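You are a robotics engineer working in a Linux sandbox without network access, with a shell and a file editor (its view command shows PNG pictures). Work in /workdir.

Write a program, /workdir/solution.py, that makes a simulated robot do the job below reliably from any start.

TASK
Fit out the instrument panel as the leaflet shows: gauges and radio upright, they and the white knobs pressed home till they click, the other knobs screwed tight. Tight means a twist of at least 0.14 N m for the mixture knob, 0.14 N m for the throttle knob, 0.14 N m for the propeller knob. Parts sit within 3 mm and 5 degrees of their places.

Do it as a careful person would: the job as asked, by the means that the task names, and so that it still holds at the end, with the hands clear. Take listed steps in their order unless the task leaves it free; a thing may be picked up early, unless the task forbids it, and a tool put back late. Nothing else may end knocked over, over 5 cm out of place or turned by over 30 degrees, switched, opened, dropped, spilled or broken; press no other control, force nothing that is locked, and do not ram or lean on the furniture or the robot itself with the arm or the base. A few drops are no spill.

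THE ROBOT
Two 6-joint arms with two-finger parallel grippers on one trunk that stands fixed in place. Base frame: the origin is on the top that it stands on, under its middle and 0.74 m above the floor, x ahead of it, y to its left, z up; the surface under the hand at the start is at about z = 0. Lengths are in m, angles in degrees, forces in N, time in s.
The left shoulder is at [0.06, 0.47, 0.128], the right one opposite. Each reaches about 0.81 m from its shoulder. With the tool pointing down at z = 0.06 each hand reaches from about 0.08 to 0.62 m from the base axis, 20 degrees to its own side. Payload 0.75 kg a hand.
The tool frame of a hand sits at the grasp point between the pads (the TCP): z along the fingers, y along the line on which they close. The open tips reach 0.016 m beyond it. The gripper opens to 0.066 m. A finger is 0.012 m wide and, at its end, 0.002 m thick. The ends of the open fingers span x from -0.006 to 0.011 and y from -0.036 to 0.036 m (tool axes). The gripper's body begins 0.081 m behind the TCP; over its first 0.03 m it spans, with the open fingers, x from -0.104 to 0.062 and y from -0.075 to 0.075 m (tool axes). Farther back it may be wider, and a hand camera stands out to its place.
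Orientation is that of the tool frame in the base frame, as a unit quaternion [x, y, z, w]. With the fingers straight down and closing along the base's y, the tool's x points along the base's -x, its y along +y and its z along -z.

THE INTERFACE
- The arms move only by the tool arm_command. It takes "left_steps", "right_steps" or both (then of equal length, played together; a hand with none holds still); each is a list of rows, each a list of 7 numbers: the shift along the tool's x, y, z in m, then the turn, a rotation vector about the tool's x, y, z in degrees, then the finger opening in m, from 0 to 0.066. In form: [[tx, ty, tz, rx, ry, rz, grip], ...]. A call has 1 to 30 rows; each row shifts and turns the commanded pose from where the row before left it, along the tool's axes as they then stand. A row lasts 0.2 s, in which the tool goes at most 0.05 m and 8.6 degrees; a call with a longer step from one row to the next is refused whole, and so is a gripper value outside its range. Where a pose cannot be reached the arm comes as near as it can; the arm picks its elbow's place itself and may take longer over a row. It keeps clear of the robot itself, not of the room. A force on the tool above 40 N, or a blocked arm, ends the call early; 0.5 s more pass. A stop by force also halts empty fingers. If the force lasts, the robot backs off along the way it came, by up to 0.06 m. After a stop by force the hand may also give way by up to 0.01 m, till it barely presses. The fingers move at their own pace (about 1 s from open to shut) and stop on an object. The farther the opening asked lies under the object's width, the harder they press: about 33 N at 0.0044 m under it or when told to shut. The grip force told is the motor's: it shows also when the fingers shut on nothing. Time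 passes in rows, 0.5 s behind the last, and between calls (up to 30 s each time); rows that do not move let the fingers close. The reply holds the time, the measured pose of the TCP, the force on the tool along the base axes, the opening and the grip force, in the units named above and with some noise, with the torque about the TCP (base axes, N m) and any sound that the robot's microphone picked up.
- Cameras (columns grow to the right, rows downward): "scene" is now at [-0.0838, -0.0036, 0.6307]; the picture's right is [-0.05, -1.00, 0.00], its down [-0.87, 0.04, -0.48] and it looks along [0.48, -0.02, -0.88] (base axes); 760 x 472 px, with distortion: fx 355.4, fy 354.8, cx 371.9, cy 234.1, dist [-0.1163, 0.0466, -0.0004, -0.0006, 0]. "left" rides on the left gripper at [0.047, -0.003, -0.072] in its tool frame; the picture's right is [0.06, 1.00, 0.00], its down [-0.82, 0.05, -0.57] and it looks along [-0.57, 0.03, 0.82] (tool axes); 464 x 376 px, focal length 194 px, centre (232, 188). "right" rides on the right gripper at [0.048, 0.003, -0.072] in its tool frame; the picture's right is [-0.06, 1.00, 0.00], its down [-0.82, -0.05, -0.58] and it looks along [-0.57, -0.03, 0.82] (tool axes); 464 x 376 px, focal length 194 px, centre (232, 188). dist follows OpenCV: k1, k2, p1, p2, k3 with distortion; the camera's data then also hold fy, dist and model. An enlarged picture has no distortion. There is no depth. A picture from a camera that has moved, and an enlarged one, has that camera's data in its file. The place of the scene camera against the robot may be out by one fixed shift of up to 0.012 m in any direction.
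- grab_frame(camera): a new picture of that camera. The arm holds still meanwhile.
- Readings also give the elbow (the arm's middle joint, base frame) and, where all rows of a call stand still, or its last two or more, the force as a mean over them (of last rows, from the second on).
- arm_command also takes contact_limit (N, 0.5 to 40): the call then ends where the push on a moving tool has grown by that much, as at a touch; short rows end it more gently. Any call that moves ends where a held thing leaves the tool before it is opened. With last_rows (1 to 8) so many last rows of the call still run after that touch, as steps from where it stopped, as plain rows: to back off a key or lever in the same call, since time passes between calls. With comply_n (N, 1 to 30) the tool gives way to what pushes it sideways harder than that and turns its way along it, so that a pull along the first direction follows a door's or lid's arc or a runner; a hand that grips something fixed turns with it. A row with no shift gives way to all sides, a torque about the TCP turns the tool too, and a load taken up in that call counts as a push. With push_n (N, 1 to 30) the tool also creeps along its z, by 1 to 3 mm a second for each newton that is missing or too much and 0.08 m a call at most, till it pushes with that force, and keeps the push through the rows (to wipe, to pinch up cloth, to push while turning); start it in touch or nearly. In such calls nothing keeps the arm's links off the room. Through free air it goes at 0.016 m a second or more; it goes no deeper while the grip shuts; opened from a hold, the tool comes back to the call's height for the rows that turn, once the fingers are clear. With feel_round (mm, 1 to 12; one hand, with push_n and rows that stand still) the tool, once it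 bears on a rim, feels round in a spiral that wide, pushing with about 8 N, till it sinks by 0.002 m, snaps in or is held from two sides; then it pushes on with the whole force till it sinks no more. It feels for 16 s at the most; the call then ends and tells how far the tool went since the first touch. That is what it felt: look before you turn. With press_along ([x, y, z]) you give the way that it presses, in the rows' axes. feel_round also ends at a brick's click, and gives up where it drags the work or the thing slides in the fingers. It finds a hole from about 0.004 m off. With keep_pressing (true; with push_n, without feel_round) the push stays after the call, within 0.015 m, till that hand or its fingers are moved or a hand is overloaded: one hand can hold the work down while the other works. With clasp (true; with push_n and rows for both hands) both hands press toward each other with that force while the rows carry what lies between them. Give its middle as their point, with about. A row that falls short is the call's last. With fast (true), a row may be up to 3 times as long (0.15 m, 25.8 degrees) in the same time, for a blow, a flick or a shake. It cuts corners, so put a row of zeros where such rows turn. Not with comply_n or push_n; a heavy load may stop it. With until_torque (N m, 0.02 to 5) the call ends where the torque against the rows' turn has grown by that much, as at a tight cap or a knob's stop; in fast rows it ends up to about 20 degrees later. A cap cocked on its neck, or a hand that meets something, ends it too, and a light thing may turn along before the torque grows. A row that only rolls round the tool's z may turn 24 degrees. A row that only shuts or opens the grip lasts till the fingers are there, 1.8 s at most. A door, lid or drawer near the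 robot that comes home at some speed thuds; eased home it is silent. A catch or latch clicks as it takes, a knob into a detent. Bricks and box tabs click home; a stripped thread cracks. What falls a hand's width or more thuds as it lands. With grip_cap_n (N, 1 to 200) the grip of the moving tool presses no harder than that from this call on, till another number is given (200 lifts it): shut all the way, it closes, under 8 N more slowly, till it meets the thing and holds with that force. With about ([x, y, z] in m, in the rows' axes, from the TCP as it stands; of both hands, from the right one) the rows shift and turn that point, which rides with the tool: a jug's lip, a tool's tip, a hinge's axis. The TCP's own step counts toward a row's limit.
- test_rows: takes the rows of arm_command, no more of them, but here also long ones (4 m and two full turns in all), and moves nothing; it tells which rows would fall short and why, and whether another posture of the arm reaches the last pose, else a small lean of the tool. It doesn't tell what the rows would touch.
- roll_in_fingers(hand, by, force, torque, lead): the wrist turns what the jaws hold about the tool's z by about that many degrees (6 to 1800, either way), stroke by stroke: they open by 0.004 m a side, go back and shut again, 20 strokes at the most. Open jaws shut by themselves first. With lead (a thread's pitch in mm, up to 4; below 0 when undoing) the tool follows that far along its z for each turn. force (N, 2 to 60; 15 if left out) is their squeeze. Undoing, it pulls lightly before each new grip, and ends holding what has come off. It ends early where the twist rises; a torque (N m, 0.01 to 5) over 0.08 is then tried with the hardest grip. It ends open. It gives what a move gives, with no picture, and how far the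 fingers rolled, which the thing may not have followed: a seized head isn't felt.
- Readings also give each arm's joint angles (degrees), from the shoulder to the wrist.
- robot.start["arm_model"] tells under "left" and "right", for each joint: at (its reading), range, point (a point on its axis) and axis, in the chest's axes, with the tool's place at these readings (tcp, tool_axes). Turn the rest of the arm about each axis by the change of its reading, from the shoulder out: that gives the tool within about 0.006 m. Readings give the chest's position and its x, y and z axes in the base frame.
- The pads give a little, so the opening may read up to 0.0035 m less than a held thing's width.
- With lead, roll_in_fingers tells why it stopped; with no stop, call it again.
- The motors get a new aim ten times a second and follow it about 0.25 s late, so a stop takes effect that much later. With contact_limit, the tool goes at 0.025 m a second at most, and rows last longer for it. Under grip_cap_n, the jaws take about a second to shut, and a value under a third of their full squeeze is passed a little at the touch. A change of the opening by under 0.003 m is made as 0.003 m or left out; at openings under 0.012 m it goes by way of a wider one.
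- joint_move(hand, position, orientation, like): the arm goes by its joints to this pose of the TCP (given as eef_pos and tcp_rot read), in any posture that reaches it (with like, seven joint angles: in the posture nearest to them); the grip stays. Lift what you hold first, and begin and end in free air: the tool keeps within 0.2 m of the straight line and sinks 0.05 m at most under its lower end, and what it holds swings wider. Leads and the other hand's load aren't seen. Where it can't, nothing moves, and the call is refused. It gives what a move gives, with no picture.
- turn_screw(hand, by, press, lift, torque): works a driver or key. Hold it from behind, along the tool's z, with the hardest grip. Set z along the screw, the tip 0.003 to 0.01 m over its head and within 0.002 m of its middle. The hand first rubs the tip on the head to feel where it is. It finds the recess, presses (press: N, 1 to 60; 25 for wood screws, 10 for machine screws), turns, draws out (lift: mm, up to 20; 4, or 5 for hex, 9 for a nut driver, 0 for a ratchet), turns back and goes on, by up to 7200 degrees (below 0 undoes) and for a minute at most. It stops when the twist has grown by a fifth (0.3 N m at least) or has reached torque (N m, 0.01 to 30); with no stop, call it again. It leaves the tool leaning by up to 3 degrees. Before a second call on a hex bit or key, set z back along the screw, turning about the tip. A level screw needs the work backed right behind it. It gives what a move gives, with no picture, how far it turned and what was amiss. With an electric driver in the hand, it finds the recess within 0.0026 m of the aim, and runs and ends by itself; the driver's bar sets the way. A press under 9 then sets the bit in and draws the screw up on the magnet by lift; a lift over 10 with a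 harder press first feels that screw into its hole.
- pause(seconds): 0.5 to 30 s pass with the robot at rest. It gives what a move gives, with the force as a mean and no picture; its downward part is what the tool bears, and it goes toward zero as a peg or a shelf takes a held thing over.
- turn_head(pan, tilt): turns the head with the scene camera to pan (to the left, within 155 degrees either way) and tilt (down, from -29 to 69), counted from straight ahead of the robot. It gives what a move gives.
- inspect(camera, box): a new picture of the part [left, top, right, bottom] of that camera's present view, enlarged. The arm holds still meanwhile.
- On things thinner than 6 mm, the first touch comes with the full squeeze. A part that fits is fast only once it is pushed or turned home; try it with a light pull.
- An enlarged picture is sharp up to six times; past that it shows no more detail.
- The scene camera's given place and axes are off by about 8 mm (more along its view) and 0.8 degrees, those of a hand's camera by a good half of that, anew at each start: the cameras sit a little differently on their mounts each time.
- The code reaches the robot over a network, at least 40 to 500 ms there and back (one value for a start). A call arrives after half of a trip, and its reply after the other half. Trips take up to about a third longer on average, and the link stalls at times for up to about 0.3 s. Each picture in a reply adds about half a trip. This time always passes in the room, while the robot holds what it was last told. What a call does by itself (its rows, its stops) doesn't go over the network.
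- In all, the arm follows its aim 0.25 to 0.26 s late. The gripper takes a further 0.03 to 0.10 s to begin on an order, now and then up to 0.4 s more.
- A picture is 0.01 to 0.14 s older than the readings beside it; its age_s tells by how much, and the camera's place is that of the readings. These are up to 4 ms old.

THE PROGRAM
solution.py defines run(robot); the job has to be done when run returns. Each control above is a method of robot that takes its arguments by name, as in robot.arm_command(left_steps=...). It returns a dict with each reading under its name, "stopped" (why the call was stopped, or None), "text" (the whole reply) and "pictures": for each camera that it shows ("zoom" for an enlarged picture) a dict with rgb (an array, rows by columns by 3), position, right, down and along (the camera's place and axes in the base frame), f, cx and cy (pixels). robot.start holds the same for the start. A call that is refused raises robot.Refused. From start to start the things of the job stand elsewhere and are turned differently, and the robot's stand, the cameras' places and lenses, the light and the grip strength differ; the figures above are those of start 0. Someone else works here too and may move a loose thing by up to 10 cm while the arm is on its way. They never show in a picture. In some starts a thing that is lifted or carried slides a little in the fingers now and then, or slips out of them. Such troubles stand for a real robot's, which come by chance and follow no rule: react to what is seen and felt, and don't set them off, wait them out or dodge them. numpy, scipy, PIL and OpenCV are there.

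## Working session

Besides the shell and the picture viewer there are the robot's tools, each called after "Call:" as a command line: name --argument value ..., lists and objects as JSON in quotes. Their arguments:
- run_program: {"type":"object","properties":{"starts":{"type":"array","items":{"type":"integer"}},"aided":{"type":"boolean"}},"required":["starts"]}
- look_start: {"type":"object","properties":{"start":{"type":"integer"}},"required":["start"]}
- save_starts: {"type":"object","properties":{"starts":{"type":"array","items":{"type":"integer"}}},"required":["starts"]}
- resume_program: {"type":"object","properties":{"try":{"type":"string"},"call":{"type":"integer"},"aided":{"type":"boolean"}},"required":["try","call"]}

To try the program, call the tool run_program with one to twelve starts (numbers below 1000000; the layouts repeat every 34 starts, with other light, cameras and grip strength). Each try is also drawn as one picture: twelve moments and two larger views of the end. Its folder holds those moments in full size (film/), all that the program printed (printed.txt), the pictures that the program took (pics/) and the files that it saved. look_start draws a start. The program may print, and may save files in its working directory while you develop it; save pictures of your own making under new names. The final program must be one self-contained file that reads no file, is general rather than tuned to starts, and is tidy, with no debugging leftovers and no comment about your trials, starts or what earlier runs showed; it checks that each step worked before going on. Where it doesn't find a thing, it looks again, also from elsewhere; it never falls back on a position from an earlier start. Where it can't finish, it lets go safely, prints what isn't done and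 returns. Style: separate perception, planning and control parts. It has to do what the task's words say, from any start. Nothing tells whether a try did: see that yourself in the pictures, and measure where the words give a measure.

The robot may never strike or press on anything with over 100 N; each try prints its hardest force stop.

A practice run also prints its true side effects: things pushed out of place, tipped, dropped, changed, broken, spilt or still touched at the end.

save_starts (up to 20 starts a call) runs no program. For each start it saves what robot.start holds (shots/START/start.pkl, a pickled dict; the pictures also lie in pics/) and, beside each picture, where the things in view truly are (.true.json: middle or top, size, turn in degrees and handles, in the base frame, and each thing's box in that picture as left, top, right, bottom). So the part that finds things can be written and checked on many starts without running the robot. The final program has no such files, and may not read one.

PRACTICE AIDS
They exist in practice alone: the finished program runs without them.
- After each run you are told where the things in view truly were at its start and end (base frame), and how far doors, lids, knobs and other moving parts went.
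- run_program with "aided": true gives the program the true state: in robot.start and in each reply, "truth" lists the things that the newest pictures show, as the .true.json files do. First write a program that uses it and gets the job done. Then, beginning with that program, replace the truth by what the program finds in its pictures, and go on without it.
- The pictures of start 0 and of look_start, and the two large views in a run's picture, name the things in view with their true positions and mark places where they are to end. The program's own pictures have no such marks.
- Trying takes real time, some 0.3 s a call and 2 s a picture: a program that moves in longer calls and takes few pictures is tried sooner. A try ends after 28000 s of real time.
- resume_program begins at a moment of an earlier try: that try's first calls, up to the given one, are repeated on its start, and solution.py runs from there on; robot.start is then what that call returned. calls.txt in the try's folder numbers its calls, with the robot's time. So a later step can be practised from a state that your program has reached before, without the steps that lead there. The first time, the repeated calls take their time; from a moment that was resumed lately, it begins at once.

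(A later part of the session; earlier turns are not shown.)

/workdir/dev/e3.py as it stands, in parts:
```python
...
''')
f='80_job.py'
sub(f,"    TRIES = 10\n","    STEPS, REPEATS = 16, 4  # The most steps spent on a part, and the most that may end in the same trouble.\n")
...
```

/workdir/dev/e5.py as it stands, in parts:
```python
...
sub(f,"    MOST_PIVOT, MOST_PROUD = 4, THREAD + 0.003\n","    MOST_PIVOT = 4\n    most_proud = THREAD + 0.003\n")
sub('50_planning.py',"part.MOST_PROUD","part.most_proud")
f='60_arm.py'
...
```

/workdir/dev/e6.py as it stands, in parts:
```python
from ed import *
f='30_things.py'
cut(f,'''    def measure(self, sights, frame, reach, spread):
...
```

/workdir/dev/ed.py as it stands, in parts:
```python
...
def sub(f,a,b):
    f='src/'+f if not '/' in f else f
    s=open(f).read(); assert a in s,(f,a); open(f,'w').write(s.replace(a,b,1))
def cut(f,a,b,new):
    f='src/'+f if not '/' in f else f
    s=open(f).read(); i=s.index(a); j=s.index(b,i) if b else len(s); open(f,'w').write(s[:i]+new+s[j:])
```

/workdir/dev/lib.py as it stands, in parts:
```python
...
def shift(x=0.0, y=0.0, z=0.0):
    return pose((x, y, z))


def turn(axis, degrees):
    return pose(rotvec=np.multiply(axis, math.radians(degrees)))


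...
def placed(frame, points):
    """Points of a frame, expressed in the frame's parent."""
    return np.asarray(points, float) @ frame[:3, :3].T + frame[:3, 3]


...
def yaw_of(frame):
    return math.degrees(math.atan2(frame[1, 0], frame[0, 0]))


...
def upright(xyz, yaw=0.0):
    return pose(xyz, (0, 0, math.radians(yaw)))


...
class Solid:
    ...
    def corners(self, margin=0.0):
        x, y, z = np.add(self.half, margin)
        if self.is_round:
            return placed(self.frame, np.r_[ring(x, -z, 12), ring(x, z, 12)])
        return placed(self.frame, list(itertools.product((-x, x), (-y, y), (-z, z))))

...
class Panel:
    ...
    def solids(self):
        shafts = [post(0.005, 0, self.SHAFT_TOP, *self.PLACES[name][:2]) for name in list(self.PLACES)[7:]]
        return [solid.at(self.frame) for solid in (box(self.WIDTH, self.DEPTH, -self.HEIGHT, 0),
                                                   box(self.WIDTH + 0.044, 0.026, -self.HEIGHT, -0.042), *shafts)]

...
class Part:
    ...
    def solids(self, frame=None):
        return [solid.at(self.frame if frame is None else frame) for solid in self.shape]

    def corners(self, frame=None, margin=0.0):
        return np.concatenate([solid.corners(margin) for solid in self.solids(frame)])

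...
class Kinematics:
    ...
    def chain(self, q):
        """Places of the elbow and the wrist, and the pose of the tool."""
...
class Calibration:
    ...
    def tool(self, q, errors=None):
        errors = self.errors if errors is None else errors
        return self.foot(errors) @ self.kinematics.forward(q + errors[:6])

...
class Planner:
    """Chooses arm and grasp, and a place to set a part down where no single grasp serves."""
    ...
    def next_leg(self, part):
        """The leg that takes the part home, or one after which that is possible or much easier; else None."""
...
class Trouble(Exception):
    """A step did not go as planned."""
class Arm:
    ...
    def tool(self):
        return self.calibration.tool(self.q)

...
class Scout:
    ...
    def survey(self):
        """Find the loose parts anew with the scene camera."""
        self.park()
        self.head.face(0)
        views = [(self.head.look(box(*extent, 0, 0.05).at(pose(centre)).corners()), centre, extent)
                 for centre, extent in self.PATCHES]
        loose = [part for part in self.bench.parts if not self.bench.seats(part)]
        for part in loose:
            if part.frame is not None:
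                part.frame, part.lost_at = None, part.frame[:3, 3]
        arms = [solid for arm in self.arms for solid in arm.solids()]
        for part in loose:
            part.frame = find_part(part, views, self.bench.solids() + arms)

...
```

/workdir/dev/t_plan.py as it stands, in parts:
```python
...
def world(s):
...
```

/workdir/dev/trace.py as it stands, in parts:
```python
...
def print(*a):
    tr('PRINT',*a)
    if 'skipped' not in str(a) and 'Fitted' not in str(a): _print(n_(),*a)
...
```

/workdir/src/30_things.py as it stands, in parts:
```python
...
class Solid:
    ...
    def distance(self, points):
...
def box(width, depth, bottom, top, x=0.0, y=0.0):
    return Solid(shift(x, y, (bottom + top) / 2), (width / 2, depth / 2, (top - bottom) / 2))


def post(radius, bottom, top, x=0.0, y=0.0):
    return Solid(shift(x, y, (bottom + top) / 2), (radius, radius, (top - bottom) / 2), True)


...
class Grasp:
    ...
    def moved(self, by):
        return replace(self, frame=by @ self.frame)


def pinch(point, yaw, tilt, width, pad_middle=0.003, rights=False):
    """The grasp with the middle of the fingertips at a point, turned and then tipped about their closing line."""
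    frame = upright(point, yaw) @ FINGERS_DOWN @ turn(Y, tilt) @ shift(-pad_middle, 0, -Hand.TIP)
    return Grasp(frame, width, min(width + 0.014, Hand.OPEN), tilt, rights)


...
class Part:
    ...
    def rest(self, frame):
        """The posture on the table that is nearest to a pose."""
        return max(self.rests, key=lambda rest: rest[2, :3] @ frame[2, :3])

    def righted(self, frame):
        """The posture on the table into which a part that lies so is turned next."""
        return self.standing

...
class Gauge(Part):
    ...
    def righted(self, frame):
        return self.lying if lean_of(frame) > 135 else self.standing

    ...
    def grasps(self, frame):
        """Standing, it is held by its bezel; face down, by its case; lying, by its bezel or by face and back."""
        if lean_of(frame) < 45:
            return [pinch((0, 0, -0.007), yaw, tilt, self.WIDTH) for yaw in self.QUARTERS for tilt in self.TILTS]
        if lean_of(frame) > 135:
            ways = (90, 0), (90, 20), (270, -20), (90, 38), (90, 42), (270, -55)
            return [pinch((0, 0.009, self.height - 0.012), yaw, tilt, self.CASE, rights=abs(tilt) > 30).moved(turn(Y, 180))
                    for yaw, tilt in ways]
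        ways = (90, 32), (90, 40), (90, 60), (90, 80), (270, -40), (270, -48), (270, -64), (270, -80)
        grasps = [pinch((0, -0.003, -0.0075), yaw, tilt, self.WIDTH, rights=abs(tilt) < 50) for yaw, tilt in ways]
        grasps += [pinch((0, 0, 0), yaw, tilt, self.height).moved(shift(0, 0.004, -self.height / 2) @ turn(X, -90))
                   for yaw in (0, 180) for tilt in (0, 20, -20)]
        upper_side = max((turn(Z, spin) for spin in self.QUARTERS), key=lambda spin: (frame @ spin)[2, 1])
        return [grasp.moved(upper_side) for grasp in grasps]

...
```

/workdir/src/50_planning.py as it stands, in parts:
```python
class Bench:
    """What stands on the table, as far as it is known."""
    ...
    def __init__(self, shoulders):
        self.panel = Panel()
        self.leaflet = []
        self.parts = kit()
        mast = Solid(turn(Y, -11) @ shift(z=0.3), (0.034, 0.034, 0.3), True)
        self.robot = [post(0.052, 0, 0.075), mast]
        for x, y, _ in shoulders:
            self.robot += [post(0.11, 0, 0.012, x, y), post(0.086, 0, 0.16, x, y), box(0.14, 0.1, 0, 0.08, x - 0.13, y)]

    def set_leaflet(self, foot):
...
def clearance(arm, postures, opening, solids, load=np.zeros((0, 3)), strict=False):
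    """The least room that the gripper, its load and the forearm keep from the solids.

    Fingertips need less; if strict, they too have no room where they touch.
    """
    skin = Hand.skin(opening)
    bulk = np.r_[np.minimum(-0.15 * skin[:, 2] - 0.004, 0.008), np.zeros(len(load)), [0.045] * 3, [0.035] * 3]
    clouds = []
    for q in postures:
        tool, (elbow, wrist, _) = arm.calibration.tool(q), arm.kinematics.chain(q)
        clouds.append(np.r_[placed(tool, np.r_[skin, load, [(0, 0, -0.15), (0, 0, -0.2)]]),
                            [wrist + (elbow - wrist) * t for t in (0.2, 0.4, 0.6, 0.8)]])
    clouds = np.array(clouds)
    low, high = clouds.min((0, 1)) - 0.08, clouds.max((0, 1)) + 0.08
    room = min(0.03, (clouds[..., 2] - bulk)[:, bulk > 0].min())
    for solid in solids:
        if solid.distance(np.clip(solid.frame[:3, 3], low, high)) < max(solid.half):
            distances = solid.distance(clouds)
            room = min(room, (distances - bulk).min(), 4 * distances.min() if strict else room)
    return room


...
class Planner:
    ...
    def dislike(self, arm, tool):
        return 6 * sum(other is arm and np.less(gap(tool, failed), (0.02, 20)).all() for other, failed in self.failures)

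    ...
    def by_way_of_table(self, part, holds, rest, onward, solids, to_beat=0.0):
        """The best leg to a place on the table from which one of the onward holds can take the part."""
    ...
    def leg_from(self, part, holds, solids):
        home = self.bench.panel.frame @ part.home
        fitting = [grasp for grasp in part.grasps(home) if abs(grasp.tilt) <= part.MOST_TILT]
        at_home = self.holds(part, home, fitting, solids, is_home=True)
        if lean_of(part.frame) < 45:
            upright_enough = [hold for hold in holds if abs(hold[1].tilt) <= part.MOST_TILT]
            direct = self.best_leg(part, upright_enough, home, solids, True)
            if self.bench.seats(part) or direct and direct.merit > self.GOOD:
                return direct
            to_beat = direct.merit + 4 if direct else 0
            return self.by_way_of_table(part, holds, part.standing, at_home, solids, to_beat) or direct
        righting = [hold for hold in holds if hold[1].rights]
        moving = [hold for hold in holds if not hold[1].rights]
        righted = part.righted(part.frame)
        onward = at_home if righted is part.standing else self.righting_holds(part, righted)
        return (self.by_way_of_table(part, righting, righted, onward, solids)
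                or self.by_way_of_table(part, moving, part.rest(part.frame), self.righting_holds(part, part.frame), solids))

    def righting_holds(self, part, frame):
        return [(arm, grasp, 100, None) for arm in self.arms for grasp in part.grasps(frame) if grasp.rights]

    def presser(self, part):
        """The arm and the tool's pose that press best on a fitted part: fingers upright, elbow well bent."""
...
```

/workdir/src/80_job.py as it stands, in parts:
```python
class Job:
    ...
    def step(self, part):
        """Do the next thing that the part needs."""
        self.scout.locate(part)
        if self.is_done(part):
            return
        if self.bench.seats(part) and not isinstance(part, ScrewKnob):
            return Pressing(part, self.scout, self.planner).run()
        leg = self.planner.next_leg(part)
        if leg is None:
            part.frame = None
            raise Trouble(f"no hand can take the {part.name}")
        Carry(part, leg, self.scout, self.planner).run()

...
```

View /workdir/tmp/m.png

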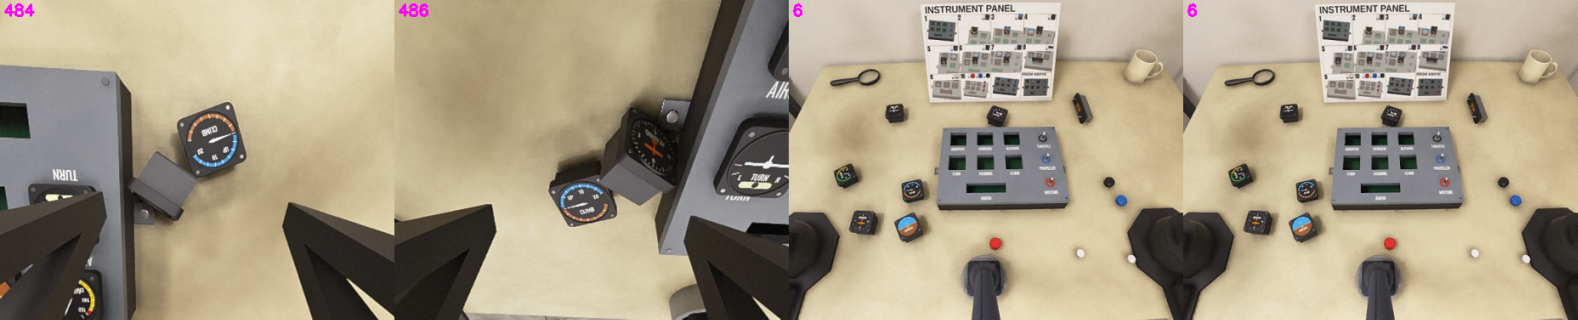

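```bash
cd /workdir/dev; cp -r ../src src_030; cat ed.py; cat > e1.py <<'E'
from ed import *
sub('50_planning.py','''    clouds = []
    for q in postures:
        tool, (elbow, wrist, _) = arm.calibration.tool(q), arm.kinematics.chain(q)
        clouds.append(np.r_[placed(tool, np.r_[skin, load, [(0, 0, -0.15), (0, 0, -0.2)]]),
                            [wrist + (elbow - wrist) * t for t in (0.2, 0.4, 0.6, 0.8)]])
    clouds = np.array(clouds)
    low, high = clouds.min((0, 1)) - 0.08, clouds.max((0, 1)) + 0.08
    room = min(0.03, (clouds[..., 2] - bulk)[:, bulk > 0].min())
''','''    clouds, as_read = [], []
    for q in postures:
        tool, (elbow, wrist, read) = arm.calibration.tool(q), arm.kinematics.chain(q)
        clouds.append(np.r_[placed(tool, np.r_[skin, load, [(0, 0, -0.15), (0, 0, -0.2)]]),
                            [wrist + (elbow - wrist) * t for t in (0.2, 0.4, 0.6, 0.8)]])
        as_read.append(placed(read, skin))
    clouds = np.array(clouds)
    low, high = clouds.min((0, 1)) - 0.08, clouds.max((0, 1)) + 0.08
    room = min(0.03, (clouds[..., 2] - bulk)[:, bulk > 0].min())
    # The robot keeps the gripper off its shoulder, and goes by its own readings for that.
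    room = min(room, 4 * (Bench.pillar(arm.kinematics.shoulder).distance(np.array(as_read)).min() - 0.012))
''')
sub('50_planning.py','''        for x, y, _ in shoulders:
            self.robot += [post(0.11, 0, 0.012, x, y), post(0.086, 0, 0.16, x, y), box(0.14, 0.1, 0, 0.08, x - 0.13, y)]
''','''        for x, y, z in shoulders:
            self.robot += [post(0.11, 0, 0.012, x, y), self.pillar((x, y, z)), box(0.14, 0.1, 0, 0.08, x - 0.13, y)]

    @staticmethod
    def pillar(shoulder):
        return post(0.086, 0, 0.16, *shoulder[:2])
''')
cut('50_planning.py','        righting = [hold for hold in holds if hold[1].rights]','    def righting_holds','''        righted = part.righted(part.frame)
        onward = at_home if righted is part.standing else self.righting_holds(part, righted)
        leg = self.by_way_of_table(part, [hold for hold in holds if hold[1].rights], righted, onward, solids)
        if leg and self.dislike(leg.arm, leg.start @ leg.grasp.frame) < 12:
            return leg
        moving, onward = [hold for hold in holds if not hold[1].rights], self.righting_holds(part, part.frame)
        return self.by_way_of_table(part, moving, part.rest(part.frame), onward, solids) or leg

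''')
sub('30_things.py','''        grasps += [pinch((0, 0, 0), yaw, tilt, self.height).moved(shift(0, 0.004, -self.height / 2) @ turn(X, -90))
                   for yaw in (0, 180) for tilt in (0, 20, -20)]
''','''        spots = (0, 0.004, 0), (0, 0.004, 20), (0, 0.004, -20), (0.012, 0.012, 0), (-0.012, 0.012, 0)
        grasps += [pinch((0, 0, 0), yaw, tilt, self.height).moved(shift(x, y, -self.height / 2) @ turn(X, -90))
                   for yaw in (0, 180) for x, y, tilt in spots]
''')
sub('80_job.py','''            part.frame = None
            raise Trouble(f"no hand''','''            part.frame, part.lost_at = None, part.frame[:3, 3]
            raise Trouble(f"no hand''')
E
python3 e1.py && python3 build.py && grep -n "def righting_holds" -A3 -B12 ../src/50_planning.py | head -30; (python3 t_plan.py $(seq 0 16) > /tmp/p1.txt &  python3 t_plan.py $(seq 17 33) > /tmp/p2.txt; wait); cat /tmp/p1.txt /tmp/p2.txt | grep -E "NONE|\([0-9]\)|\?" | cut -c1-260
```

```text
import os
os.chdir('/workdir')
def sub(f,a,b):
    f='src/'+f if not '/' in f else f
    s=open(f).read(); assert a in s,(f,a); open(f,'w').write(s.replace(a,b,1))
def cut(f,a,b,new):
    f='src/'+f if not '/' in f else f
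    s=open(f).read(); i=s.index(a); j=s.index(b,i) if b else len(s); open(f,'w').write(s[:i]+new+s[j:])
269-            if self.bench.seats(part) or direct and direct.merit > self.GOOD:
270-                return direct
271-            to_beat = direct.merit + 4 if direct else 0
272-            return self.by_way_of_table(part, holds, part.standing, at_home, solids, to_beat) or direct
273-        righted = part.righted(part.frame)
274-        onward = at_home if righted is part.standing else self.righting_holds(part, righted)
275-        leg = self.by_way_of_table(part, [hold for hold in holds if hold[1].rights], righted, onward, solids)
276-        if leg and self.dislike(leg.arm, leg.start @ leg.grasp.frame) < 12:
277-            return leg
278-        moving, onward = [hold for hold in holds if not hold[1].rights], self.righting_holds(part, part.frame)
279-        return self.by_way_of_table(part, moving, part.rest(part.frame), onward, solids) or leg
280-
281:    def righting_holds(self, part, frame):
282-        return [(arm, grasp, 100, None) for arm in self.arms for grasp in part.grasps(frame) if grasp.rights]
283-
284-    def presser(self, part):
17 airs:l0(27) hori:? alti:l0(27) turn:l0(27) head:l0(27) clim:l0(27) radi:r32(26)l-24(21) volu:r-12(29)l0(25) tuni:r-24(27)l0(25) mixt:r0(30) prop:r0(23) thro:l0(21) 8
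```

```bash
cd /workdir/dev; cat > t_h.py <<'E'
from t_plan import *
arms,B=world(9); pl=Planner(B,arms); p=B.parts[4]
for o in B.parts[:4]: o.frame=B.panel.frame@o.home; o.fast=True
print(B.parts[5].frame[:3,3], B.panel.frame[:3,3], yaw_of(B.panel.frame))
for yaw in (60,150,240,330):
  for dx in (0,0.008,0.016):
    f=upright((0.260+dx,0.141,0),yaw)@p.lying
    pts=p.corners(f); g=[min(x.distance(pts).min() for x in ss) for ss in (B.panel.solids(),B.parts[5].solids())]
    if (f@shift(z=-0.02))[1,3]<0.15 or min(g)<-0.004: continue
    p.frame=f; leg=pl.next_leg(p); print(yaw,dx,np.round(g,3),(f@shift(z=-0.02))[:3,3],leg and (leg.arm.hand,leg.grasp.tilt,leg.grasp.width,round(leg.merit)))
E
python3 t_h.py; (python3 t_plan2.py 5 30 > /tmp/p1.txt &  python3 t_plan2.py 6 30 > /tmp/p2.txt; wait); cat /tmp/p1.txt /tmp/p2.txt | wc -l; cat /tmp/p1.txt /tmp/p2.txt | grep -E "NONE" | cut -c1-160
```

```text
[0.219 0.186 0.03 ] [ 0.2908 -0.0496  0.051 ] -89.8869670672078
60 0 [0. 0.] [0.2429 0.1509 0.0255] ('left', 0, 0.042, 26)
60 0.008 [0.    0.002] [0.2509 0.1509 0.0255] ('left', 0, 0.042, 26)
60 0.016 [0.   0.01] [0.2589 0.1509 0.0255] ('left', 0, 0.042, 26)
330 0 [-0.002  0.007] [0.2699 0.1581 0.0255] ('left', 0, 0.042, 31)
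330 0.008 [-0.002  0.009] [0.2779 0.1581 0.0255] ('left', 0, 0.042, 31)
330 0.016 [-0.002  0.013] [0.2859 0.1581 0.0255] ('left', 0, 0.042, 31)
59
```

```bash
cd /workdir; cat src/00_head.py src/10_geometry.py src/20_sight.py
```

```text
"""Fit out the instrument panel: six gauges, the radio, two white knobs and three screw knobs.

Perception finds the panel and the parts with the scene camera and measures them with the hand cameras.
Planning picks an arm, a grasp and a free path. Control moves the soft arms and seats each part.
"""
import base64
import contextlib
import itertools
import math
from dataclasses import dataclass, replace

import cv2
import numpy as np
from scipy.optimize import least_squares
from scipy.spatial.transform import Rotation
# ======================================================================================
# Geometry: poses are 4 x 4 matrices, lengths metres, angles degrees unless said otherwise
# ======================================================================================

X, Y, Z = np.eye(3)


def pose(xyz=(0, 0, 0), rotvec=(0, 0, 0)):
    """Pose from a position and a rotation vector in radians."""
    result = np.eye(4)
    result[:3, :3] = cv2.Rodrigues(np.array(rotvec, float))[0]
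    result[:3, 3] = xyz
    return result


def shift(x=0.0, y=0.0, z=0.0):
    return pose((x, y, z))


def turn(axis, degrees):
    return pose(rotvec=np.multiply(axis, math.radians(degrees)))


def inverse(frame):
    result = np.eye(4)
    result[:3, :3] = frame[:3, :3].T
    result[:3, 3] = -frame[:3, :3].T @ frame[:3, 3]
    return result


def placed(frame, points):
    """Points of a frame, expressed in the frame's parent."""
    return np.asarray(points, float) @ frame[:3, :3].T + frame[:3, 3]


def six(frame):
    """Position and rotation vector (radians) of a pose as one vector."""
    return np.r_[frame[:3, 3], Rotation.from_matrix(frame[:3, :3]).as_rotvec()]


def unit(vector):
    return np.asarray(vector, float) / max(np.linalg.norm(vector), 1e-12)


def wrapped(degrees):
    return (degrees + 180.0) % 360.0 - 180.0


def yaw_of(frame):
    return math.degrees(math.atan2(frame[1, 0], frame[0, 0]))


def angle_between(a, b):
    return math.degrees(math.acos(np.clip(unit(a) @ unit(b), -1, 1)))


def lean_of(frame):
    """Angle between a frame's z axis and the vertical."""
    return angle_between(frame[:3, 2], Z)


def upright(xyz, yaw=0.0):
    return pose(xyz, (0, 0, math.radians(yaw)))


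def swung(frame, z_axis):
    """The frame turned the shortest way about its origin until its z lies along z_axis."""
    result = turn(unit(np.cross(frame[:3, 2], z_axis)), angle_between(frame[:3, 2], z_axis)) @ frame
    result[:3, 3] = frame[:3, 3]
    return result


def gap(a, b):
    """Distance and angle between two poses."""
    difference = six(inverse(a) @ b)
    return np.linalg.norm(difference[:3]), math.degrees(np.linalg.norm(difference[3:]))


def between(start, end, step):
    """Poses on the straight way from start to end, at most step metres and 300 step degrees apart."""
    distance, angle = gap(start, end)
    change = six(inverse(start) @ end)
    count = 1 + int(max(distance, angle / 300) / step)
    return [start @ pose(change[:3] * k / count, change[3:] * k / count) for k in range(1, count + 1)]


FINGERS_DOWN = turn(Y, 180)
# ======================================================================================
# Perception: pictures, printed artwork, outlines and pose fitting
# ======================================================================================

def camera_pose(picture):
    """The camera's pose as the robot reads it."""
    frame = pose(picture["position"])
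    frame[:3, :3] = Rotation.from_matrix(np.c_[picture["right"], picture["down"], picture["along"]]).as_matrix()
    return frame


class Sight:
    """A picture and the pose of its camera in the world."""

    def __init__(self, picture, frame, blinds=()):
        self.rgb = np.asarray(picture["rgb"], np.float32)
        self.size = np.array(self.rgb.shape[1::-1])
        self.frame = frame
        self.focal = np.array([picture["f"], picture.get("fy", picture["f"])])
        self.centre = np.array([picture["cx"], picture["cy"]]) - 0.5
        self.lens = picture.get("dist", (0, 0, 0, 0))[:4]
        self.light = np.percentile(self.rgb[::4, ::4, 1], 90).clip(100, 200) / 200
        self.likenesses = {}
        self.blinds = blinds
        self.clear = np.ones(self.rgb.shape[:2], np.float32)
        self.hide([])

    def project(self, points):
        """Pixels of world points; points behind the camera land far outside the picture."""
        local = placed(inverse(self.frame), points)
        flat = np.clip(local[..., :2] / np.maximum(local[..., 2:], 1e-4), -50, 50)
        x, y = flat[..., 0], flat[..., 1]
        k1, k2, p1, p2 = self.lens
        r2 = np.minimum(x * x + y * y, 3)
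        radial = 1 + k1 * r2 + k2 * r2 * r2
        bent = np.stack([x * radial + 2 * p1 * x * y + p2 * (r2 + 2 * x * x),
                         y * radial + 2 * p2 * x * y + p1 * (r2 + 2 * y * y)], -1)
        return self.centre + self.focal * bent

    def read(self, image, pixels, border=cv2.BORDER_REPLICATE):
        """Values of an image of this view at a grid or a list of pixels."""
        grid = np.asarray(pixels, np.float32)
        values = cv2.remap(image, grid.reshape(-1, grid.shape[-2], 2), None, cv2.INTER_LINEAR, borderMode=border)
        return values.reshape(grid.shape[:-1] + image.shape[2:])

    def shows(self, pixels):
        return self.read(self.clear, pixels, cv2.BORDER_CONSTANT) > 0.99

    def hide(self, solids, margin=0.002):
        """Leave out what the picture shows of these solids and of the robot."""
        self.clear[:] = 1
        for corners in [*self.blinds, *(solid.corners(margin) for solid in solids)]:
            depths = placed(inverse(self.frame), corners)[:, 2] - 0.01
            ahead = depths > 0
            if ahead.any():
                part = (depths[ahead, None] / (depths[ahead, None] - depths[~ahead]))[..., None]
                cuts = corners[ahead, None] * (1 - part) + corners[~ahead] * part
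                pixels = self.project(np.r_[corners[ahead], cuts.reshape(-1, 3)])
                cv2.fillConvexPoly(self.clear, cv2.convexHull(np.round(pixels).astype(np.int32)), 0.0)

    def footprint(self, frame):
        """Pixels per metre along a frame's x and y, as a 2 x 2 matrix."""
        pixels = self.project(placed(frame, [(0, 0, 0), (0.001, 0, 0), (0, 0.001, 0)]))
        return (pixels[1:] - pixels[0]).T / 0.001

    def flattened(self, frame, columns, rows, pitch, image=None):
        """The frame's xy plane seen square on, and the picture's pixels for it."""
        pixels = self.project(placed(frame, lattice(columns, rows, pitch)))
        return self.read(self.rgb if image is None else image, pixels), pixels


def enlarged(robot, camera, whole, points):
    """An enlarged picture of world points, given the camera's whole view."""
    pixels = whole.project(points)
    low = np.clip(pixels.min(0), 0, whole.size - 40)
    high = np.clip(pixels.max(0), low + 40, whole.size)
    return robot.inspect(camera=camera, box=[int(value) for value in (*low, *high)])["pictures"]["zoom"]


def lattice(columns, rows, pitch):
    """Points of a picture that lies centred on the xy plane, y up."""
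    xs, ys = (np.arange(columns) - (columns - 1) / 2) * pitch, ((rows - 1) / 2 - np.arange(rows)) * pitch
    return np.stack(np.broadcast_arrays(xs[None], ys[:, None], 0.0), -1)


class Artwork:
    """A printed patch of the sheet."""

    PITCH = 1 / 3000
    sheet = None

    def __init__(self, left, top, width, height):
        self.cut = np.s_[top:top + height, left:left + width]
        self.tiles = {}

    @property
    def image(self):
        if Artwork.sheet is None:
            coded = np.frombuffer(base64.b64decode(SHEET), np.uint8)
            Artwork.sheet = cv2.imdecode(coded, cv2.IMREAD_COLOR)[..., ::-1].astype(np.float32)
        return Artwork.sheet[self.cut]

    def tile(self, x, y, width, height, pitch, yaw=0.0):
        """Part of the artwork as a camera with that pitch on it would show it."""
        key = (x, y, width, height, pitch, yaw)
        if key not in self.tiles:
            soft = cv2.GaussianBlur(self.image, (0, 0), 0.55 * pitch / self.PITCH, borderType=cv2.BORDER_REPLICATE)
            points = placed(upright((x, y, 0), -yaw), lattice(round(width / pitch), round(height / pitch), pitch))
            pixels = points[..., :2] * (1, -1) / self.PITCH + (np.array(soft.shape[1::-1]) - 1) / 2
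            self.tiles[key] = cv2.remap(soft, pixels.astype(np.float32), None, cv2.INTER_LINEAR,
                                        borderMode=cv2.BORDER_REPLICATE)
        return self.tiles[key]


def peak_offset(before, at, after):
    """Where the parabola through three neighbouring values peaks."""
    bend = before - 2 * at + after
    return np.clip(0.5 * (before - after) / np.minimum(bend, -1e-6), -1, 1)


class Print:
    """Artwork at a place on a thing, measured tile by tile. A mark is (point, pixel, weight)."""

    WORTH = 1.0

    def __init__(self, artwork, centre, tiles):
        self.artwork, self.centre, self.tiles = artwork, np.array(centre, float), tiles

    def marks(self, sight, frame, reach):
        results = [self.match(sight, frame, tile, reach) for tile in self.tiles]
        return [result for result in results if result], sum(result is not None for result in results)

    def match(self, sight, frame, tile, reach):
        """A mark; False where the tile is in view but not there; None where it cannot be judged."""
        x, y, width, height = tile
        point = self.centre + (x, y, 0)
        spot = frame @ pose(point)
        rim = placed(spot, [(u * width / 2, v * height / 2, 0) for u, v in ((0, 0), (1, 0), (-1, 0), (0, 1), (0, -1))])
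        facing = angle_between(sight.frame[:3, 3] - spot[:3, 3], spot[:3, 2])
        if facing > 72 or not sight.shows(sight.project(rim)).all():
            return None
        scale = sight.footprint(spot)
        grain = abs(np.linalg.det(scale)) ** -0.5
        pitch = Artwork.PITCH * 2 ** (max(0, math.floor(2 * math.log2(grain / Artwork.PITCH))) / 2)
        if min(width, height) < 5 * pitch:
            return None
        pattern = self.artwork.tile(x, y, width, height, pitch)
        if pattern.std((0, 1)).max() < 12:
            return None
        margin = max(2, math.ceil(reach / pitch)) + 1
        seen, _ = sight.flattened(spot, pattern.shape[1] + 2 * margin, pattern.shape[0] + 2 * margin, pitch)
        scores = cv2.matchTemplate(seen, pattern, cv2.TM_CCOEFF_NORMED)
        _, score, _, (column, row) = cv2.minMaxLoc(scores[1:-1, 1:-1])
        if score < 0.7:
            return False
        found = np.array([column + 1 + peak_offset(*scores[row + 1, column:column + 3]) - margin,
                          margin - row - 1 - peak_offset(*scores[row:row + 3, column + 1]), 0]) * pitch
        down, right = np.gradient(pattern, axis=(0, 1))
        slopes = np.c_[right.ravel(), -down.ravel()]
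        strengths, axes = np.linalg.eigh(slopes.T @ slopes)
        sharpness = axes * np.sqrt(2 * np.maximum(strengths, 0) / strengths.sum()) @ axes.T
        return point, sight.project(placed(spot, found)), sharpness @ np.linalg.inv(scale) / (0.2 * max(pitch, grain))


class Edges:
    """Edges of a thing, found where its mix of colours drops away outward; with no mix, wherever the colour changes.

    Edges that the camera sees before or behind another solid of the same thing are left out.
    """

    WORTH = 0.1

    def __init__(self, mix, contrast, segments, other=None):
        self.mix, self.contrast, self.segments, self.other = mix, contrast, np.array(segments, float), other

    def border(self, sight, frame):
        """The edges as pairs of ends, running clockwise round the thing in the picture."""
        return self.segments

    def stations(self, sight, frame):
        """Points spread evenly along the edges, and the edges' direction in the picture there."""
        ends = self.border(sight, frame)
        pixels = sight.project(placed(frame, ends))
        lengths = np.linalg.norm(pixels[:, 1] - pixels[:, 0], axis=1).clip(1e-3, 2000)
        passed = np.r_[0, np.cumsum(lengths)]
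        stations = np.linspace(0, passed[-1], int(np.clip(passed[-1] / 3, 12, 120)), endpoint=False) + 1e-4
        index = np.searchsorted(passed, stations) - 1
        part = ((stations - passed[index]) / lengths[index])[:, None]
        return (ends[index, 0] * (1 - part) + ends[index, 1] * part,
                (pixels[index, 1] - pixels[index, 0]) / lengths[index, None])

    def marks(self, sight, frame, reach):
        points, along = self.stations(sight, frame)
        centres, outward = sight.project(placed(frame, points)), along[:, ::-1] * (1, -1)
        visible = sight.shows(centres[:, None] + np.array([-2, 2])[:, None] * outward[:, None]).all(1)
        rays = points - placed(inverse(frame), sight.frame[:3, 3])
        ranges = np.linalg.norm(rays, axis=1, keepdims=True)
        if self.other:
            passing = points + rays / ranges * np.linspace(-0.06, 0.06, 41)[:, None, None]
            visible &= self.other.distance(passing).min(0) > 0.001
        if not visible.any():
            return [], 0
        points, along, centres, outward = (values[visible] for values in (points, along, centres, outward))
        scale = sight.focal[0] / ranges.mean()
        span = max(2.0, reach * scale)
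        steps = np.arange(-math.ceil(span) - 3, span + 3.01, 0.5)
        probes = centres[:, None] + steps[:, None] * outward[:, None]
        profile = sum(sight.read(sight.rgb, probes + side * along[:, None]) for side in (-1, 0, 1)) / 3
        change = (profile[:, :-6] - profile[:, 6:]) / (self.contrast * sight.light)
        drop = np.linalg.norm(change, axis=2) if self.mix is None else change @ self.mix
        steps = steps[3:-3]
        expected = outward @ self.common_shift(drop, steps, outward, span)
        near = np.abs(steps[1:-1] - expected[:, None]) <= max(1.5, 0.4 * span)
        best = np.where(near, drop[:, 1:-1], -np.inf).argmax(1) + 1
        before, at, after = (drop[np.arange(len(drop)), best + k] for k in (-1, 0, 1))
        found = centres + (steps[best] + 0.5 * peak_offset(before, at, after))[:, None] * outward
        good = np.flatnonzero(at >= np.maximum(np.maximum(before, after) - 0.03, 1))
        blur = max(0.35, 0.00012 * scale)
        return [(points[i], found[i], np.outer(outward[i], outward[i]) / blur) for i in good], len(points)

    @staticmethod
    def common_shift(drop, steps, outward, span):
        """The shift in the picture that lays most of the edges on a drop."""
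        shifts = lattice(41, 41, span / 20).reshape(-1, 3)[:, :2]
        shifts = shifts[np.linalg.norm(shifts, axis=1) <= span]
        columns = np.round((shifts @ outward.T - steps[0]) / 0.5).astype(int)
        strengths = np.maximum(drop, 0)[np.arange(len(drop)), columns]
        scores = (strengths / (strengths + 2)).mean(1) * (1 - 0.15 * (shifts ** 2).sum(1) / span ** 2)
        return shifts[scores.argmax()]


class Outline(Edges):
    """The silhouette of a convex body, given by its corners, and those of some smaller bodies within it."""

    def __init__(self, mix, contrast, corners, other=None, inner=()):
        super().__init__(mix, contrast, corners, other)
        self.bodies = [self.segments, *inner]

    def border(self, sight, frame):
        rims = [body[cv2.convexHull(sight.project(placed(frame, body)).astype(np.float32), returnPoints=False).ravel()]
                for body in self.bodies]
        return np.concatenate([np.stack([rim, np.roll(rim, -1, 0)], 1) for rim in rims])


class Disc(Outline):
    """A bright round end that faces along z; it counts only where it is seen from the front."""

    def __init__(self, rim):
        super().__init__(np.ones(3) / 3, 20, rim)

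    def marks(self, sight, frame, reach):
        facing = angle_between(sight.frame[:3, 3] - placed(frame, self.segments[0]), frame[:3, 2])
        return super().marks(sight, frame, reach) if facing < 55 else ([], 0)


@dataclass
class Fit:
    """A measured pose, the worth of the marks in view and of those that agree, and how well they pin it down."""
    frame: np.ndarray
    agreeing: float
    in_view: float
    information: np.ndarray

    @property
    def share(self):
        return self.agreeing / max(self.in_view, 1)

    def merit(self, expected):
        """How much speaks for the pose, given the one that was expected."""
        turned, leant = gap(self.frame, expected)[1], angle_between(self.frame[:3, 2], expected[:3, 2])
        return (self.agreeing - turned / 50) * self.share / (1 + min(leant, 40) / 40)


def fit_pose(sights, frame, features, reaches, spread):
    """Refine a pose on its features. spread is the doubt about it: metres and degrees along its own axes."""
    spread = np.r_[spread[:3], np.radians(spread[3:])]
    change, agreeing, in_view, information = np.zeros(6), 0, 0, np.zeros((6, 6))
    for reach in reaches:
        groups, worths, in_view = [], [], 0
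        for sight, feature in itertools.product(sights, features):
            marks, count = feature.marks(sight, frame @ pose(change[:3], change[3:]), reach)
            in_view += count * feature.WORTH
            if marks:
                groups.append((sight, *map(np.array, zip(*marks))))
                worths += [feature.WORTH] * len(marks)
        if not groups:
            return Fit(frame, 0, in_view, np.zeros((6, 6)))

        def misses(values):
            moved = frame @ pose(values[:3], values[3:])
            return np.concatenate([np.einsum("nij,nj->ni", weights, sight.project(placed(moved, points)) - pixels)
                                   for sight, points, pixels, weights in groups])

        # Marks that were sought far and wide are taken less exactly.
        exactness = min(1.0, (0.001 / reach) ** 0.5)
        for softness in (30, 10, 4, 2, 2, 2):
            miss = misses(change)
            outlying = 1 + (miss ** 2).sum(1, keepdims=True) * (exactness / softness) ** 2
            trust = exactness * np.sqrt(np.array(worths)[:, None] / outlying)
            slopes = np.array([((misses(change + 1e-5 * axis) - miss) * trust).ravel() / 1e-5 for axis in np.eye(6)])
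            information = slopes @ slopes.T
            pull = slopes @ (miss * trust).ravel() + change / spread ** 2
            change = change - np.linalg.solve(information + np.diag(spread ** -2.0), pull)
        agreeing = np.dot(worths, np.linalg.norm(misses(change), axis=1) < 4)
    return Fit(frame @ pose(change[:3], change[3:]), agreeing, in_view, information)
```

```bash
cd /workdir; cat src/35_finding.py src/45_calibration.py src/65_head.py; head -c 900 src/90_sheet.py; echo; tail -n 8 src/90_sheet.py | cut -c1-150; awk 'length>120 {print FILENAME": "FNR": "length}' src/*.py | grep -v 90_sheet
```

```text
# ======================================================================================
# Perception: finding things in a picture
# ======================================================================================

def best_match(sight, plane, extent, pitch, patterns, image=None, method=cv2.TM_CCOEFF_NORMED):
    """Where on a frame's xy plane one of several patterns fits best: (score, key, position)."""
    columns, rows = (round(length / pitch) for length in extent)
    flat, _ = sight.flattened(plane, columns, rows, pitch, image)
    results = []
    for key, pattern in patterns.items():
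        scores = cv2.matchTemplate(flat, pattern, method)
        _, score, _, (column, row) = cv2.minMaxLoc(scores)
        results.append((score, key, placed(plane, lattice(*scores.shape[::-1], pitch)[row, column])))
    return max(results, key=lambda result: result[0])


def face_match(sight, centre, extent, part, facing=np.eye(4)):
    """The score and the pose of the best place, level with centre, for a part's face that looks along a frame's z."""
    pitch, size, ray = 0.0015, part.FACE_SIZE, centre - sight.frame[:3, 3]
    patterns = {yaw: part.face.tile(0, 0, size, size, pitch, yaw) for yaw in range(0, 360, 10)}
    # The face's axes as the camera throws them on the level plane.
    plane = pose(centre)
    plane[:3, :2] = facing[:3, :2] - np.outer(ray / ray[2], facing[2, :2])
    score, yaw, position = best_match(sight, plane, np.add(extent, size), pitch, patterns)
    return score, pose(position) @ facing @ turn(Z, yaw)


def find_panel(sight):
    """The panel's rough pose, by its grey plate and its dark openings."""
    pitch, patterns = 0.003, {}
    for yaw in range(-135, -44, 3):
        x, y, _ = np.moveaxis(placed(turn(Z, -yaw), lattice(96, 124, pitch)), -1, 0)
        pattern = np.where((abs(x) < Panel.WIDTH / 2) & (abs(y) < Panel.DEPTH / 2), 0.45, 0.8)
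        for name, (middle_x, middle_y, *_) in list(Panel.PLACES.items())[:7]:
            width, depth = Panel.SLOT if name == "radio" else Panel.HOLE
            pattern[(abs(x - middle_x) < width / 2) & (abs(y - middle_y) < depth / 2)] = 0.0
        patterns[yaw] = cv2.GaussianBlur(pattern.astype(np.float32), (0, 0), 1)
    shade = np.log(sight.rgb[..., 0] + 10)
    _, yaw, position = best_match(sight, shift(0.3, 0, Panel.HEIGHT), (0.56, 1.0), pitch, patterns, shade)
    return upright(position, yaw)


def find_leaflet(sight):
    """The middle of the leaflet's foot, with x pointing to its back, by where the table gives way to the paper."""
    pitch, patterns = 0.004, {}
    for yaw in range(-20, 21, 2):
        x, y, _ = np.moveaxis(placed(turn(Z, -yaw), lattice(48, 120, pitch)), -1, 0)
        paper = (abs(y) < 0.21) & (0 < x) & (x < 0.02)
        around = (abs(y) < 0.24) & (abs(x) < 0.02) & ~paper
        patterns[yaw] = (paper / paper.sum() - around / around.sum()).astype(np.float32)
    score, yaw, position = best_match(sight, shift(0.55), (0.42, 1.2), pitch, patterns,
                                      likeness(sight, "white"), cv2.TM_CCORR)
    return score, upright(position, yaw)


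def likeness(sight, colour):
    """How much each pixel looks like that colour and unlike the table, from 0 to 1."""
    if colour not in sight.likenesses:
        pixels = sight.rgb[::3, ::3].reshape(-1, 3) + 1
        red, green, blue = pixels.T
        tan = pixels[(blue < 0.83 * green) & (blue > 0.4 * green) & (red > 0.9 * green) & (red < 1.4 * green)
                     & (green > 70)]
        table = np.median(tan, 0) if len(tan) > 50 else np.array([200.0, 185.0, 130.0])
        red, green, blue = np.moveaxis(np.log((cv2.GaussianBlur(sight.rgb, (0, 0), 0.6) + 4) / table), -1, 0)

        def above(values, threshold, softness):
            return np.clip(0.5 + (values - threshold) / softness, 0, 1)

        plain = above(-abs(red - blue + 0.2), -0.8, 0.2) * above(green - red, -0.5, 0.2)
        looks = {"black": above(-green, 0.75, 0.3) * plain, "red": above(red - green, 0.45, 0.3),
                 "blue": above(blue - red, 0.95, 0.4), "white": above(blue - red, 0.17, 0.12) * above(blue, 0.05, 0.2)}
        looks["jet"] = above(-green, 1.2, 0.7)
        looks["any"] = np.maximum(above(-green, 0.5, 0.3), above(blue - red, 0.17, 0.12))
        sight.likenesses = {name: image.astype(np.float32) for name, image in looks.items()}
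    return sight.likenesses[colour]


def silhouette_matches(sight, centre, extent, postures, colour, corners, patches=()):
    """Scores and poses at which a convex body fills its silhouette with its colour and nothing around it.

    A patch is some points of the body, a colour and what that colour counts for there.
    """
    pitch = 0.004
    spots = (lattice(round(extent[0] / pitch), round(extent[1] / pitch), pitch) + centre).reshape(-1, 3)
    middle = sight.project(spots + placed(postures[0], corners.mean(0)) * Z)[:, None]
    spots = spots[(sight.shows(middle) & (sight.read(likeness(sight, colour), middle) > 0.5))[:, 0]][:4000]
    if not len(spots):
        return []
    compass = ring(1, 0, 16)[:, :2]
    margin = 0.003 * sight.focal[0] / np.linalg.norm(spots - sight.frame[:3, 3], axis=1)[:, None, None] + 1
    postures = [pose(-placed(posture, corners.mean(0)) * (1, 1, 0)) @ posture for posture in postures]
    scores = np.zeros((len(postures), len(spots)))
    for index, posture in enumerate(postures):
        pixels = sight.project(spots[:, None] + placed(posture, corners))
        rim = np.take_along_axis(pixels, (pixels @ compass.T).argmax(1)[..., None], 1)
        outside, centres = rim + margin * compass, pixels.mean(1, keepdims=True)
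        outside, rim = (np.concatenate([p * t + np.roll(p, 1, 1) * (1 - t) for t in (0.25, 0.5, 0.75, 1)], 1)
                        for p in (outside, rim))
        tests = [(0.75 * rim + 0.25 * centres, colour, 0.5), (0.3 * rim + 0.7 * centres, colour, 0.5),
                 (outside, colour, -1)]
        tests += [(sight.project(spots[:, None] + placed(posture, points)), *rest) for points, *rest in patches]
        for probes, look, weight in tests:
            seen, unsure = sight.shows(probes), 0.1 * probes.shape[1]
            filled = (sight.read(likeness(sight, look), probes) * seen).sum(1)
            scores[index] += weight * (filled + 0.5 * unsure * (weight < 0)) / (seen.sum(1) + unsure)
    matches = []
    for spot in np.argsort(-scores.max(0))[:400]:
        frame = pose(spots[spot]) @ postures[scores[:, spot].argmax()]
        if scores[:, spot].max() > 0.25 and all(gap(frame, other)[0] > 0.025 for _, other in matches):
            matches.append((scores[:, spot].max(), frame))
    return matches


def find_part(part, views, others, guesses=()):
    """The part's most likely pose in some views, or None. A view is a sight and a level patch: centre and extent."""
    matches = []
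    for sight, centre, extent in views:
        sight.hide(others)
        matches += [(score, frame, sight) for score, frame in part.search(sight, np.array(centre, float), extent)]
        matches += [(0.6, frame, sight) for frame in guesses]
    best = (0.7 + part.LEAST_SHARE, None)
    for score, frame, sight in sorted(matches, key=lambda match: -match[0])[:5]:
        if score > 0.45 and all(solid.distance(frame[:3, 3]) > 0 for solid in others):
            fit = part.best_fit(sight, part.lookalikes(frame), 0.006, part.doubt(frame, 0.005, 6))
            score += fit.share - 0.15 * min(2, sum(gap(fit.frame, decoy)[0] < 0.02 for decoy in part.decoys))
            if fit.agreeing >= 3 and score > best[0]:
                best = (score, fit.frame)
    return best[1]


def find_askew(part, sight, centres):
    """The pose of a part that lies anyhow near one of some points and shows its face, or None."""
    facings = [np.eye(4)] + [turn(Z, yaw) @ turn(X, lean) for lean, step in ((28, 60), (55, 30), (80, 20))
                             for yaw in range(0, 360, step)]
    matches = [face_match(sight, centre, (0.1, 0.1), part, facing) for centre in centres for facing in facings
               if angle_between(facing[:3, 2], sight.frame[:3, 3] - centre) < 65]
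    prints, fits = [feature for feature in part.features if isinstance(feature, Print)], []
    for _, frame in sorted(matches, key=lambda match: -match[0])[:8]:
        for spread in (0.01, 0.003):
            fit = fit_pose([sight], frame, prints, (0.004, 0.002, 0.001), (spread,) * 3 + (1000 * spread,) * 3)
            frame = fit.frame
        if fit.agreeing >= 5 and fit.share > 0.65:
            fits.append(fit)
    return max(fits, key=lambda fit: fit.agreeing).frame if fits else None


def find_tumbled(gauge, sights, levels):
    """The pose of a gauge that lies on its side or face down, by its outline in several views; or None.

    A level is the middle of a patch, the colour in which the gauge stands out there, and the solids to leave out.
    """
    def fitted(views, frame, reaches):
        return fit_pose(views, frame, gauge.outlines, reaches, level_doubt(frame, 0.005, 8))

    fits = []
    for sight, (centre, colour, others) in itertools.product(sights, levels):
        sight.hide(others)
        matches = sorted(gauge.search_tumbled(sight, centre, (0.26, 0.26), colour), key=lambda match: -match[0])
        sight.hide([])
        fits += [fitted([sight], frame, (0.008, 0.004, 0.002, 0.001)) for score, frame in matches[:6] if score > 0.4]
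    fits = sorted(fits, key=lambda fit: -fit.share * min(fit.agreeing, 6))[:10]
    fits = [fitted(sights, fit.frame, (0.004, 0.002, 0.001)) for fit in fits]
    return max((fit for fit in fits if fit.agreeing > 12 and fit.share > 0.6), key=lambda fit: fit.agreeing,
               default=Fit(None, 0, 0, None)).frame
class Calibration:
    """How an arm and its camera truly lie against their readings, learnt from views of the panel and the fingertips.

    The errors are six joint offsets, a shift and a tilt of the arm's foot, and a shift and a turn of the camera.
    """

    MOUNTS = {"left": pose((0.0475, -0.0029, -0.0717), (-0.4903, -0.4609, 1.4595)),
              "right": pose((0.0475, 0.0029, -0.0717), (-0.4691, -0.4980, 1.5745))}
    DOUBT = np.array([2.0] * 6 + [0.012, 0.012, 0.003] + [0.008] * 2 + [0.004, 0.004, 0.006] + [0.007] * 3)
    SCATTER = np.array([0.0003] * 3 + [0.0012] * 3)

    def __init__(self, kinematics, hand):
        self.kinematics, self.mount = kinematics, self.MOUNTS[hand]
        self.errors = np.zeros(len(self.DOUBT))
        self.panel_views, self.tip_views = [], []

    def foot(self, errors=None):
        errors = self.errors if errors is None else errors
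        foot = pose(rotvec=(*errors[9:11], 0))
        foot[:3, 3] = errors[6:9] + self.kinematics.shoulder - foot[:3, :3] @ self.kinematics.shoulder
        return foot

    def tool(self, q, errors=None):
        errors = self.errors if errors is None else errors
        return self.foot(errors) @ self.kinematics.forward(q + errors[:6])

    def camera_on_tool(self, errors=None):
        errors = self.errors if errors is None else errors
        return self.mount @ pose(errors[11:14], errors[14:])

    def joints(self, tool):
        return self.kinematics.solve(inverse(self.foot()) @ tool) - self.errors[:6]

    def lifted(self, tool, height):
        """The pose so much higher, leant if the reach demands it."""
        return self.foot() @ self.kinematics.within_reach(inverse(self.foot()) @ shift(z=height) @ tool)

    def weighed(self, sight, fit):
        """A fitted pose in the camera's frame, and the weight that its miss deserves."""
        doubt = np.linalg.inv(fit.information + np.eye(6)) + np.diag(self.SCATTER ** 2)
        return inverse(sight.frame) @ fit.frame, np.linalg.cholesky(np.linalg.inv(doubt)).T

    def see_tips(self, sight, opening):
        """Measure the fingertips in a picture, starting from where the views of the panel put the camera."""
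        sight.frame, sight.clear[:] = self.camera_on_tool(), 1
        fits = [fit_pose([sight], shift(z=z), [Hand.tips(opening)], (0.004, 0.002, 0.001), (0.003,) * 3 + (1,) * 3)
                for z in (0, 0.003, -0.003)]
        self.tip_views.append(self.weighed(sight, max(fits, key=lambda fit: fit.agreeing)))

    def learn(self, panel_frame):
        def misses(errors):
            camera = self.camera_on_tool(errors)
            panel = [weight @ six(inverse(self.tool(q, errors) @ camera @ seen) @ panel_frame)
                     for q, seen, weight in self.panel_views]
            tips = [weight @ six(inverse(camera @ seen)) for seen, weight in self.tip_views]
            return np.concatenate(panel + tips + [errors / self.DOUBT])

        self.errors = least_squares(misses, self.errors, x_scale=self.DOUBT, loss="soft_l1", f_scale=3).x
class Head:
    """The scene camera, whose pose is put right by the panel's known height and size."""

    def __init__(self, robot):
        self.robot = robot
        self.error = np.eye(4)
        self.whole = None

    def sight(self, picture):
        return Sight(picture, camera_pose(picture) @ self.error)

    def face(self, pan, tilt=58):
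        self.robot.turn_head(pan=pan, tilt=tilt)
        self.whole = self.sight(self.robot.grab_frame(camera="scene")["pictures"]["scene"])
        return self.whole

    def look(self, at):
        return self.sight(enlarged(self.robot, "scene", self.whole, at))

    def level_by(self, panel_frame):
        """Correct the camera so that the panel, as it was seen, lies level at its height; gives that pose."""
        camera = self.whole.frame
        seen = inverse(camera) @ panel_frame
        true_panel = swung(panel_frame, Z)
        true_camera = true_panel @ inverse(seen)
        true_panel[:2, 3] += camera[:2, 3] - true_camera[:2, 3]
        true_panel[2, 3] = Panel.HEIGHT
        self.whole.frame = true_panel @ inverse(seen)
        self.error = self.error @ inverse(camera) @ self.whole.frame
        return true_panel
# The printing on the dials, the panel and the radio, as one PNG sheet at three pixels a millimetre.
SHEET = """
iVBORw0KGgoAAAANSUhEUgAAA/AAAADkBAMAAADN3tItAAAAMFBMVEUAAAA8PDx4eHi0tLTr6+sojNeCPhLmfQAeqjzmyADIIyPa2qiMw+i0ln08FAoAAABc
Hn4vAAA+VUlEQVR42u29f7Bk110f+Pn2zOi1IHp9zh0HyVDx9L3PtcjBC2ONU4mrqFjL2sVCFWQgNmsolmj/iAXForRUYefJLHZbIdYbSNlvbS+2tbvlKeMs
XkSFMa5doHCMTNiChNLM4NrECpXp2yMtwo797vl2j23102jud/849/fvftP9JHveqak3/eP2veec7+/v+f4AjsbROBq3z6DDetDmX/7CGTz9ph8fHu35bQT4
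vxoBwMY+AOBNj9zqnAf8ytpExUeArwc7cA7n7Ys7P3Hgezkhwzl1GTT0XzF72Pu+y7eMyrM9AE+8E3C0+RYBfAx24J/s3Bm/fP17Dni3rZtTnDx1Cb3TlwCS
lxvkp3wAJ09dAuBsTg8MBL2VSsCnxRwGA+mt+wFvH1V9+v++/QC38hQAHe2VAsh92YndzkalLw8wXvNXb/vhu9O3n/jkW39GfdMDvl8L4LePlycMBcTEoACQ
foUA/pZ455f+bok0XvjR6Tc54E/8SP13//7sskBHhhCUASD5zw51eCol9swrb2m4/0LFhy/84vvXva7ja4X72eZvLy6xzzcZvAmYTfve3LTk1vMuvTyAd0JG
zIA4IfieXk7D3zz3C9Vf/Olbf63W8N28VX4wH66X4k+cvbXvi0xVCAgjZT6YA
+EwbRQuGgzHBtHsmVxO5WgabqBuy6EqJwenXpngKp3F7UXsD4A0IhODpS+k28tJKV3yqw9DRvpbsJG7mGDEVWqNSqp/DuTuZEgRtSyPJnN9VFMymbLHD25nV
Q0MhTFqM5ItLdrRz4702gDCS2u6tpJW9fVQKKql32CwY6riIZLBWC2eCNQRaQUGimqi3D+CPtwlOik9omQDwcKm68PHJiAbImTlqr0iozgwyj+t+1YFOeOBB
Zw010gCDXLBtkSSAjmI9ynUyKcI+Fca6HThp9Cw8cHqR5wa2jYae3Q4enDrA8yA+H1OAjmEGgTNzWiqZJtKBok6pwgNMho6Tax5iweD0JPwLOA7kaa6ZiFJs
lEu2W1RsbTgI/wh0UsnTII/1VZDj0EvPRWTLVXYCJbodYIaxC0dYuTMltvONGeopwellHBm3IcUrgCGs1Ndw8mQsOwN2NLUdXnGZdaiZ7wJmCkDlGvgohCX+
WipabLSCmLyMp0QBJQ11HRqwuMlVbdsloWFtT+dirQOBUgpBVv6Qxs3bltWDlcr1ool8qOK/gRA2+jRlIlF+RGgMZMIQEzImAgQAEIQcX2UCBoXiF6hUJvZd
OAmBYJMRwPZwCyJWYwwgYgIA3AsBBPbv3L+ZXpTezuzBGCZ/EyZgMQYQfxDdHgEUhT5kogAzEZgBhG8D512FpuW4gQ/H3Ts2mDAc92rPhUHAIC/0u9bWba3m
eTRegUMnLq6jcTSOxtE4GkfjaByNo3E0jsbROBqv0PH/A4wNcdLIGUd3AAAAAElFTkSuQmCC
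"""
src/30_things.py: 247: 123
src/30_things.py: 296: 123
src/40_kinematics.py: 69: 123
src/70_scout.py: 103: 127
```

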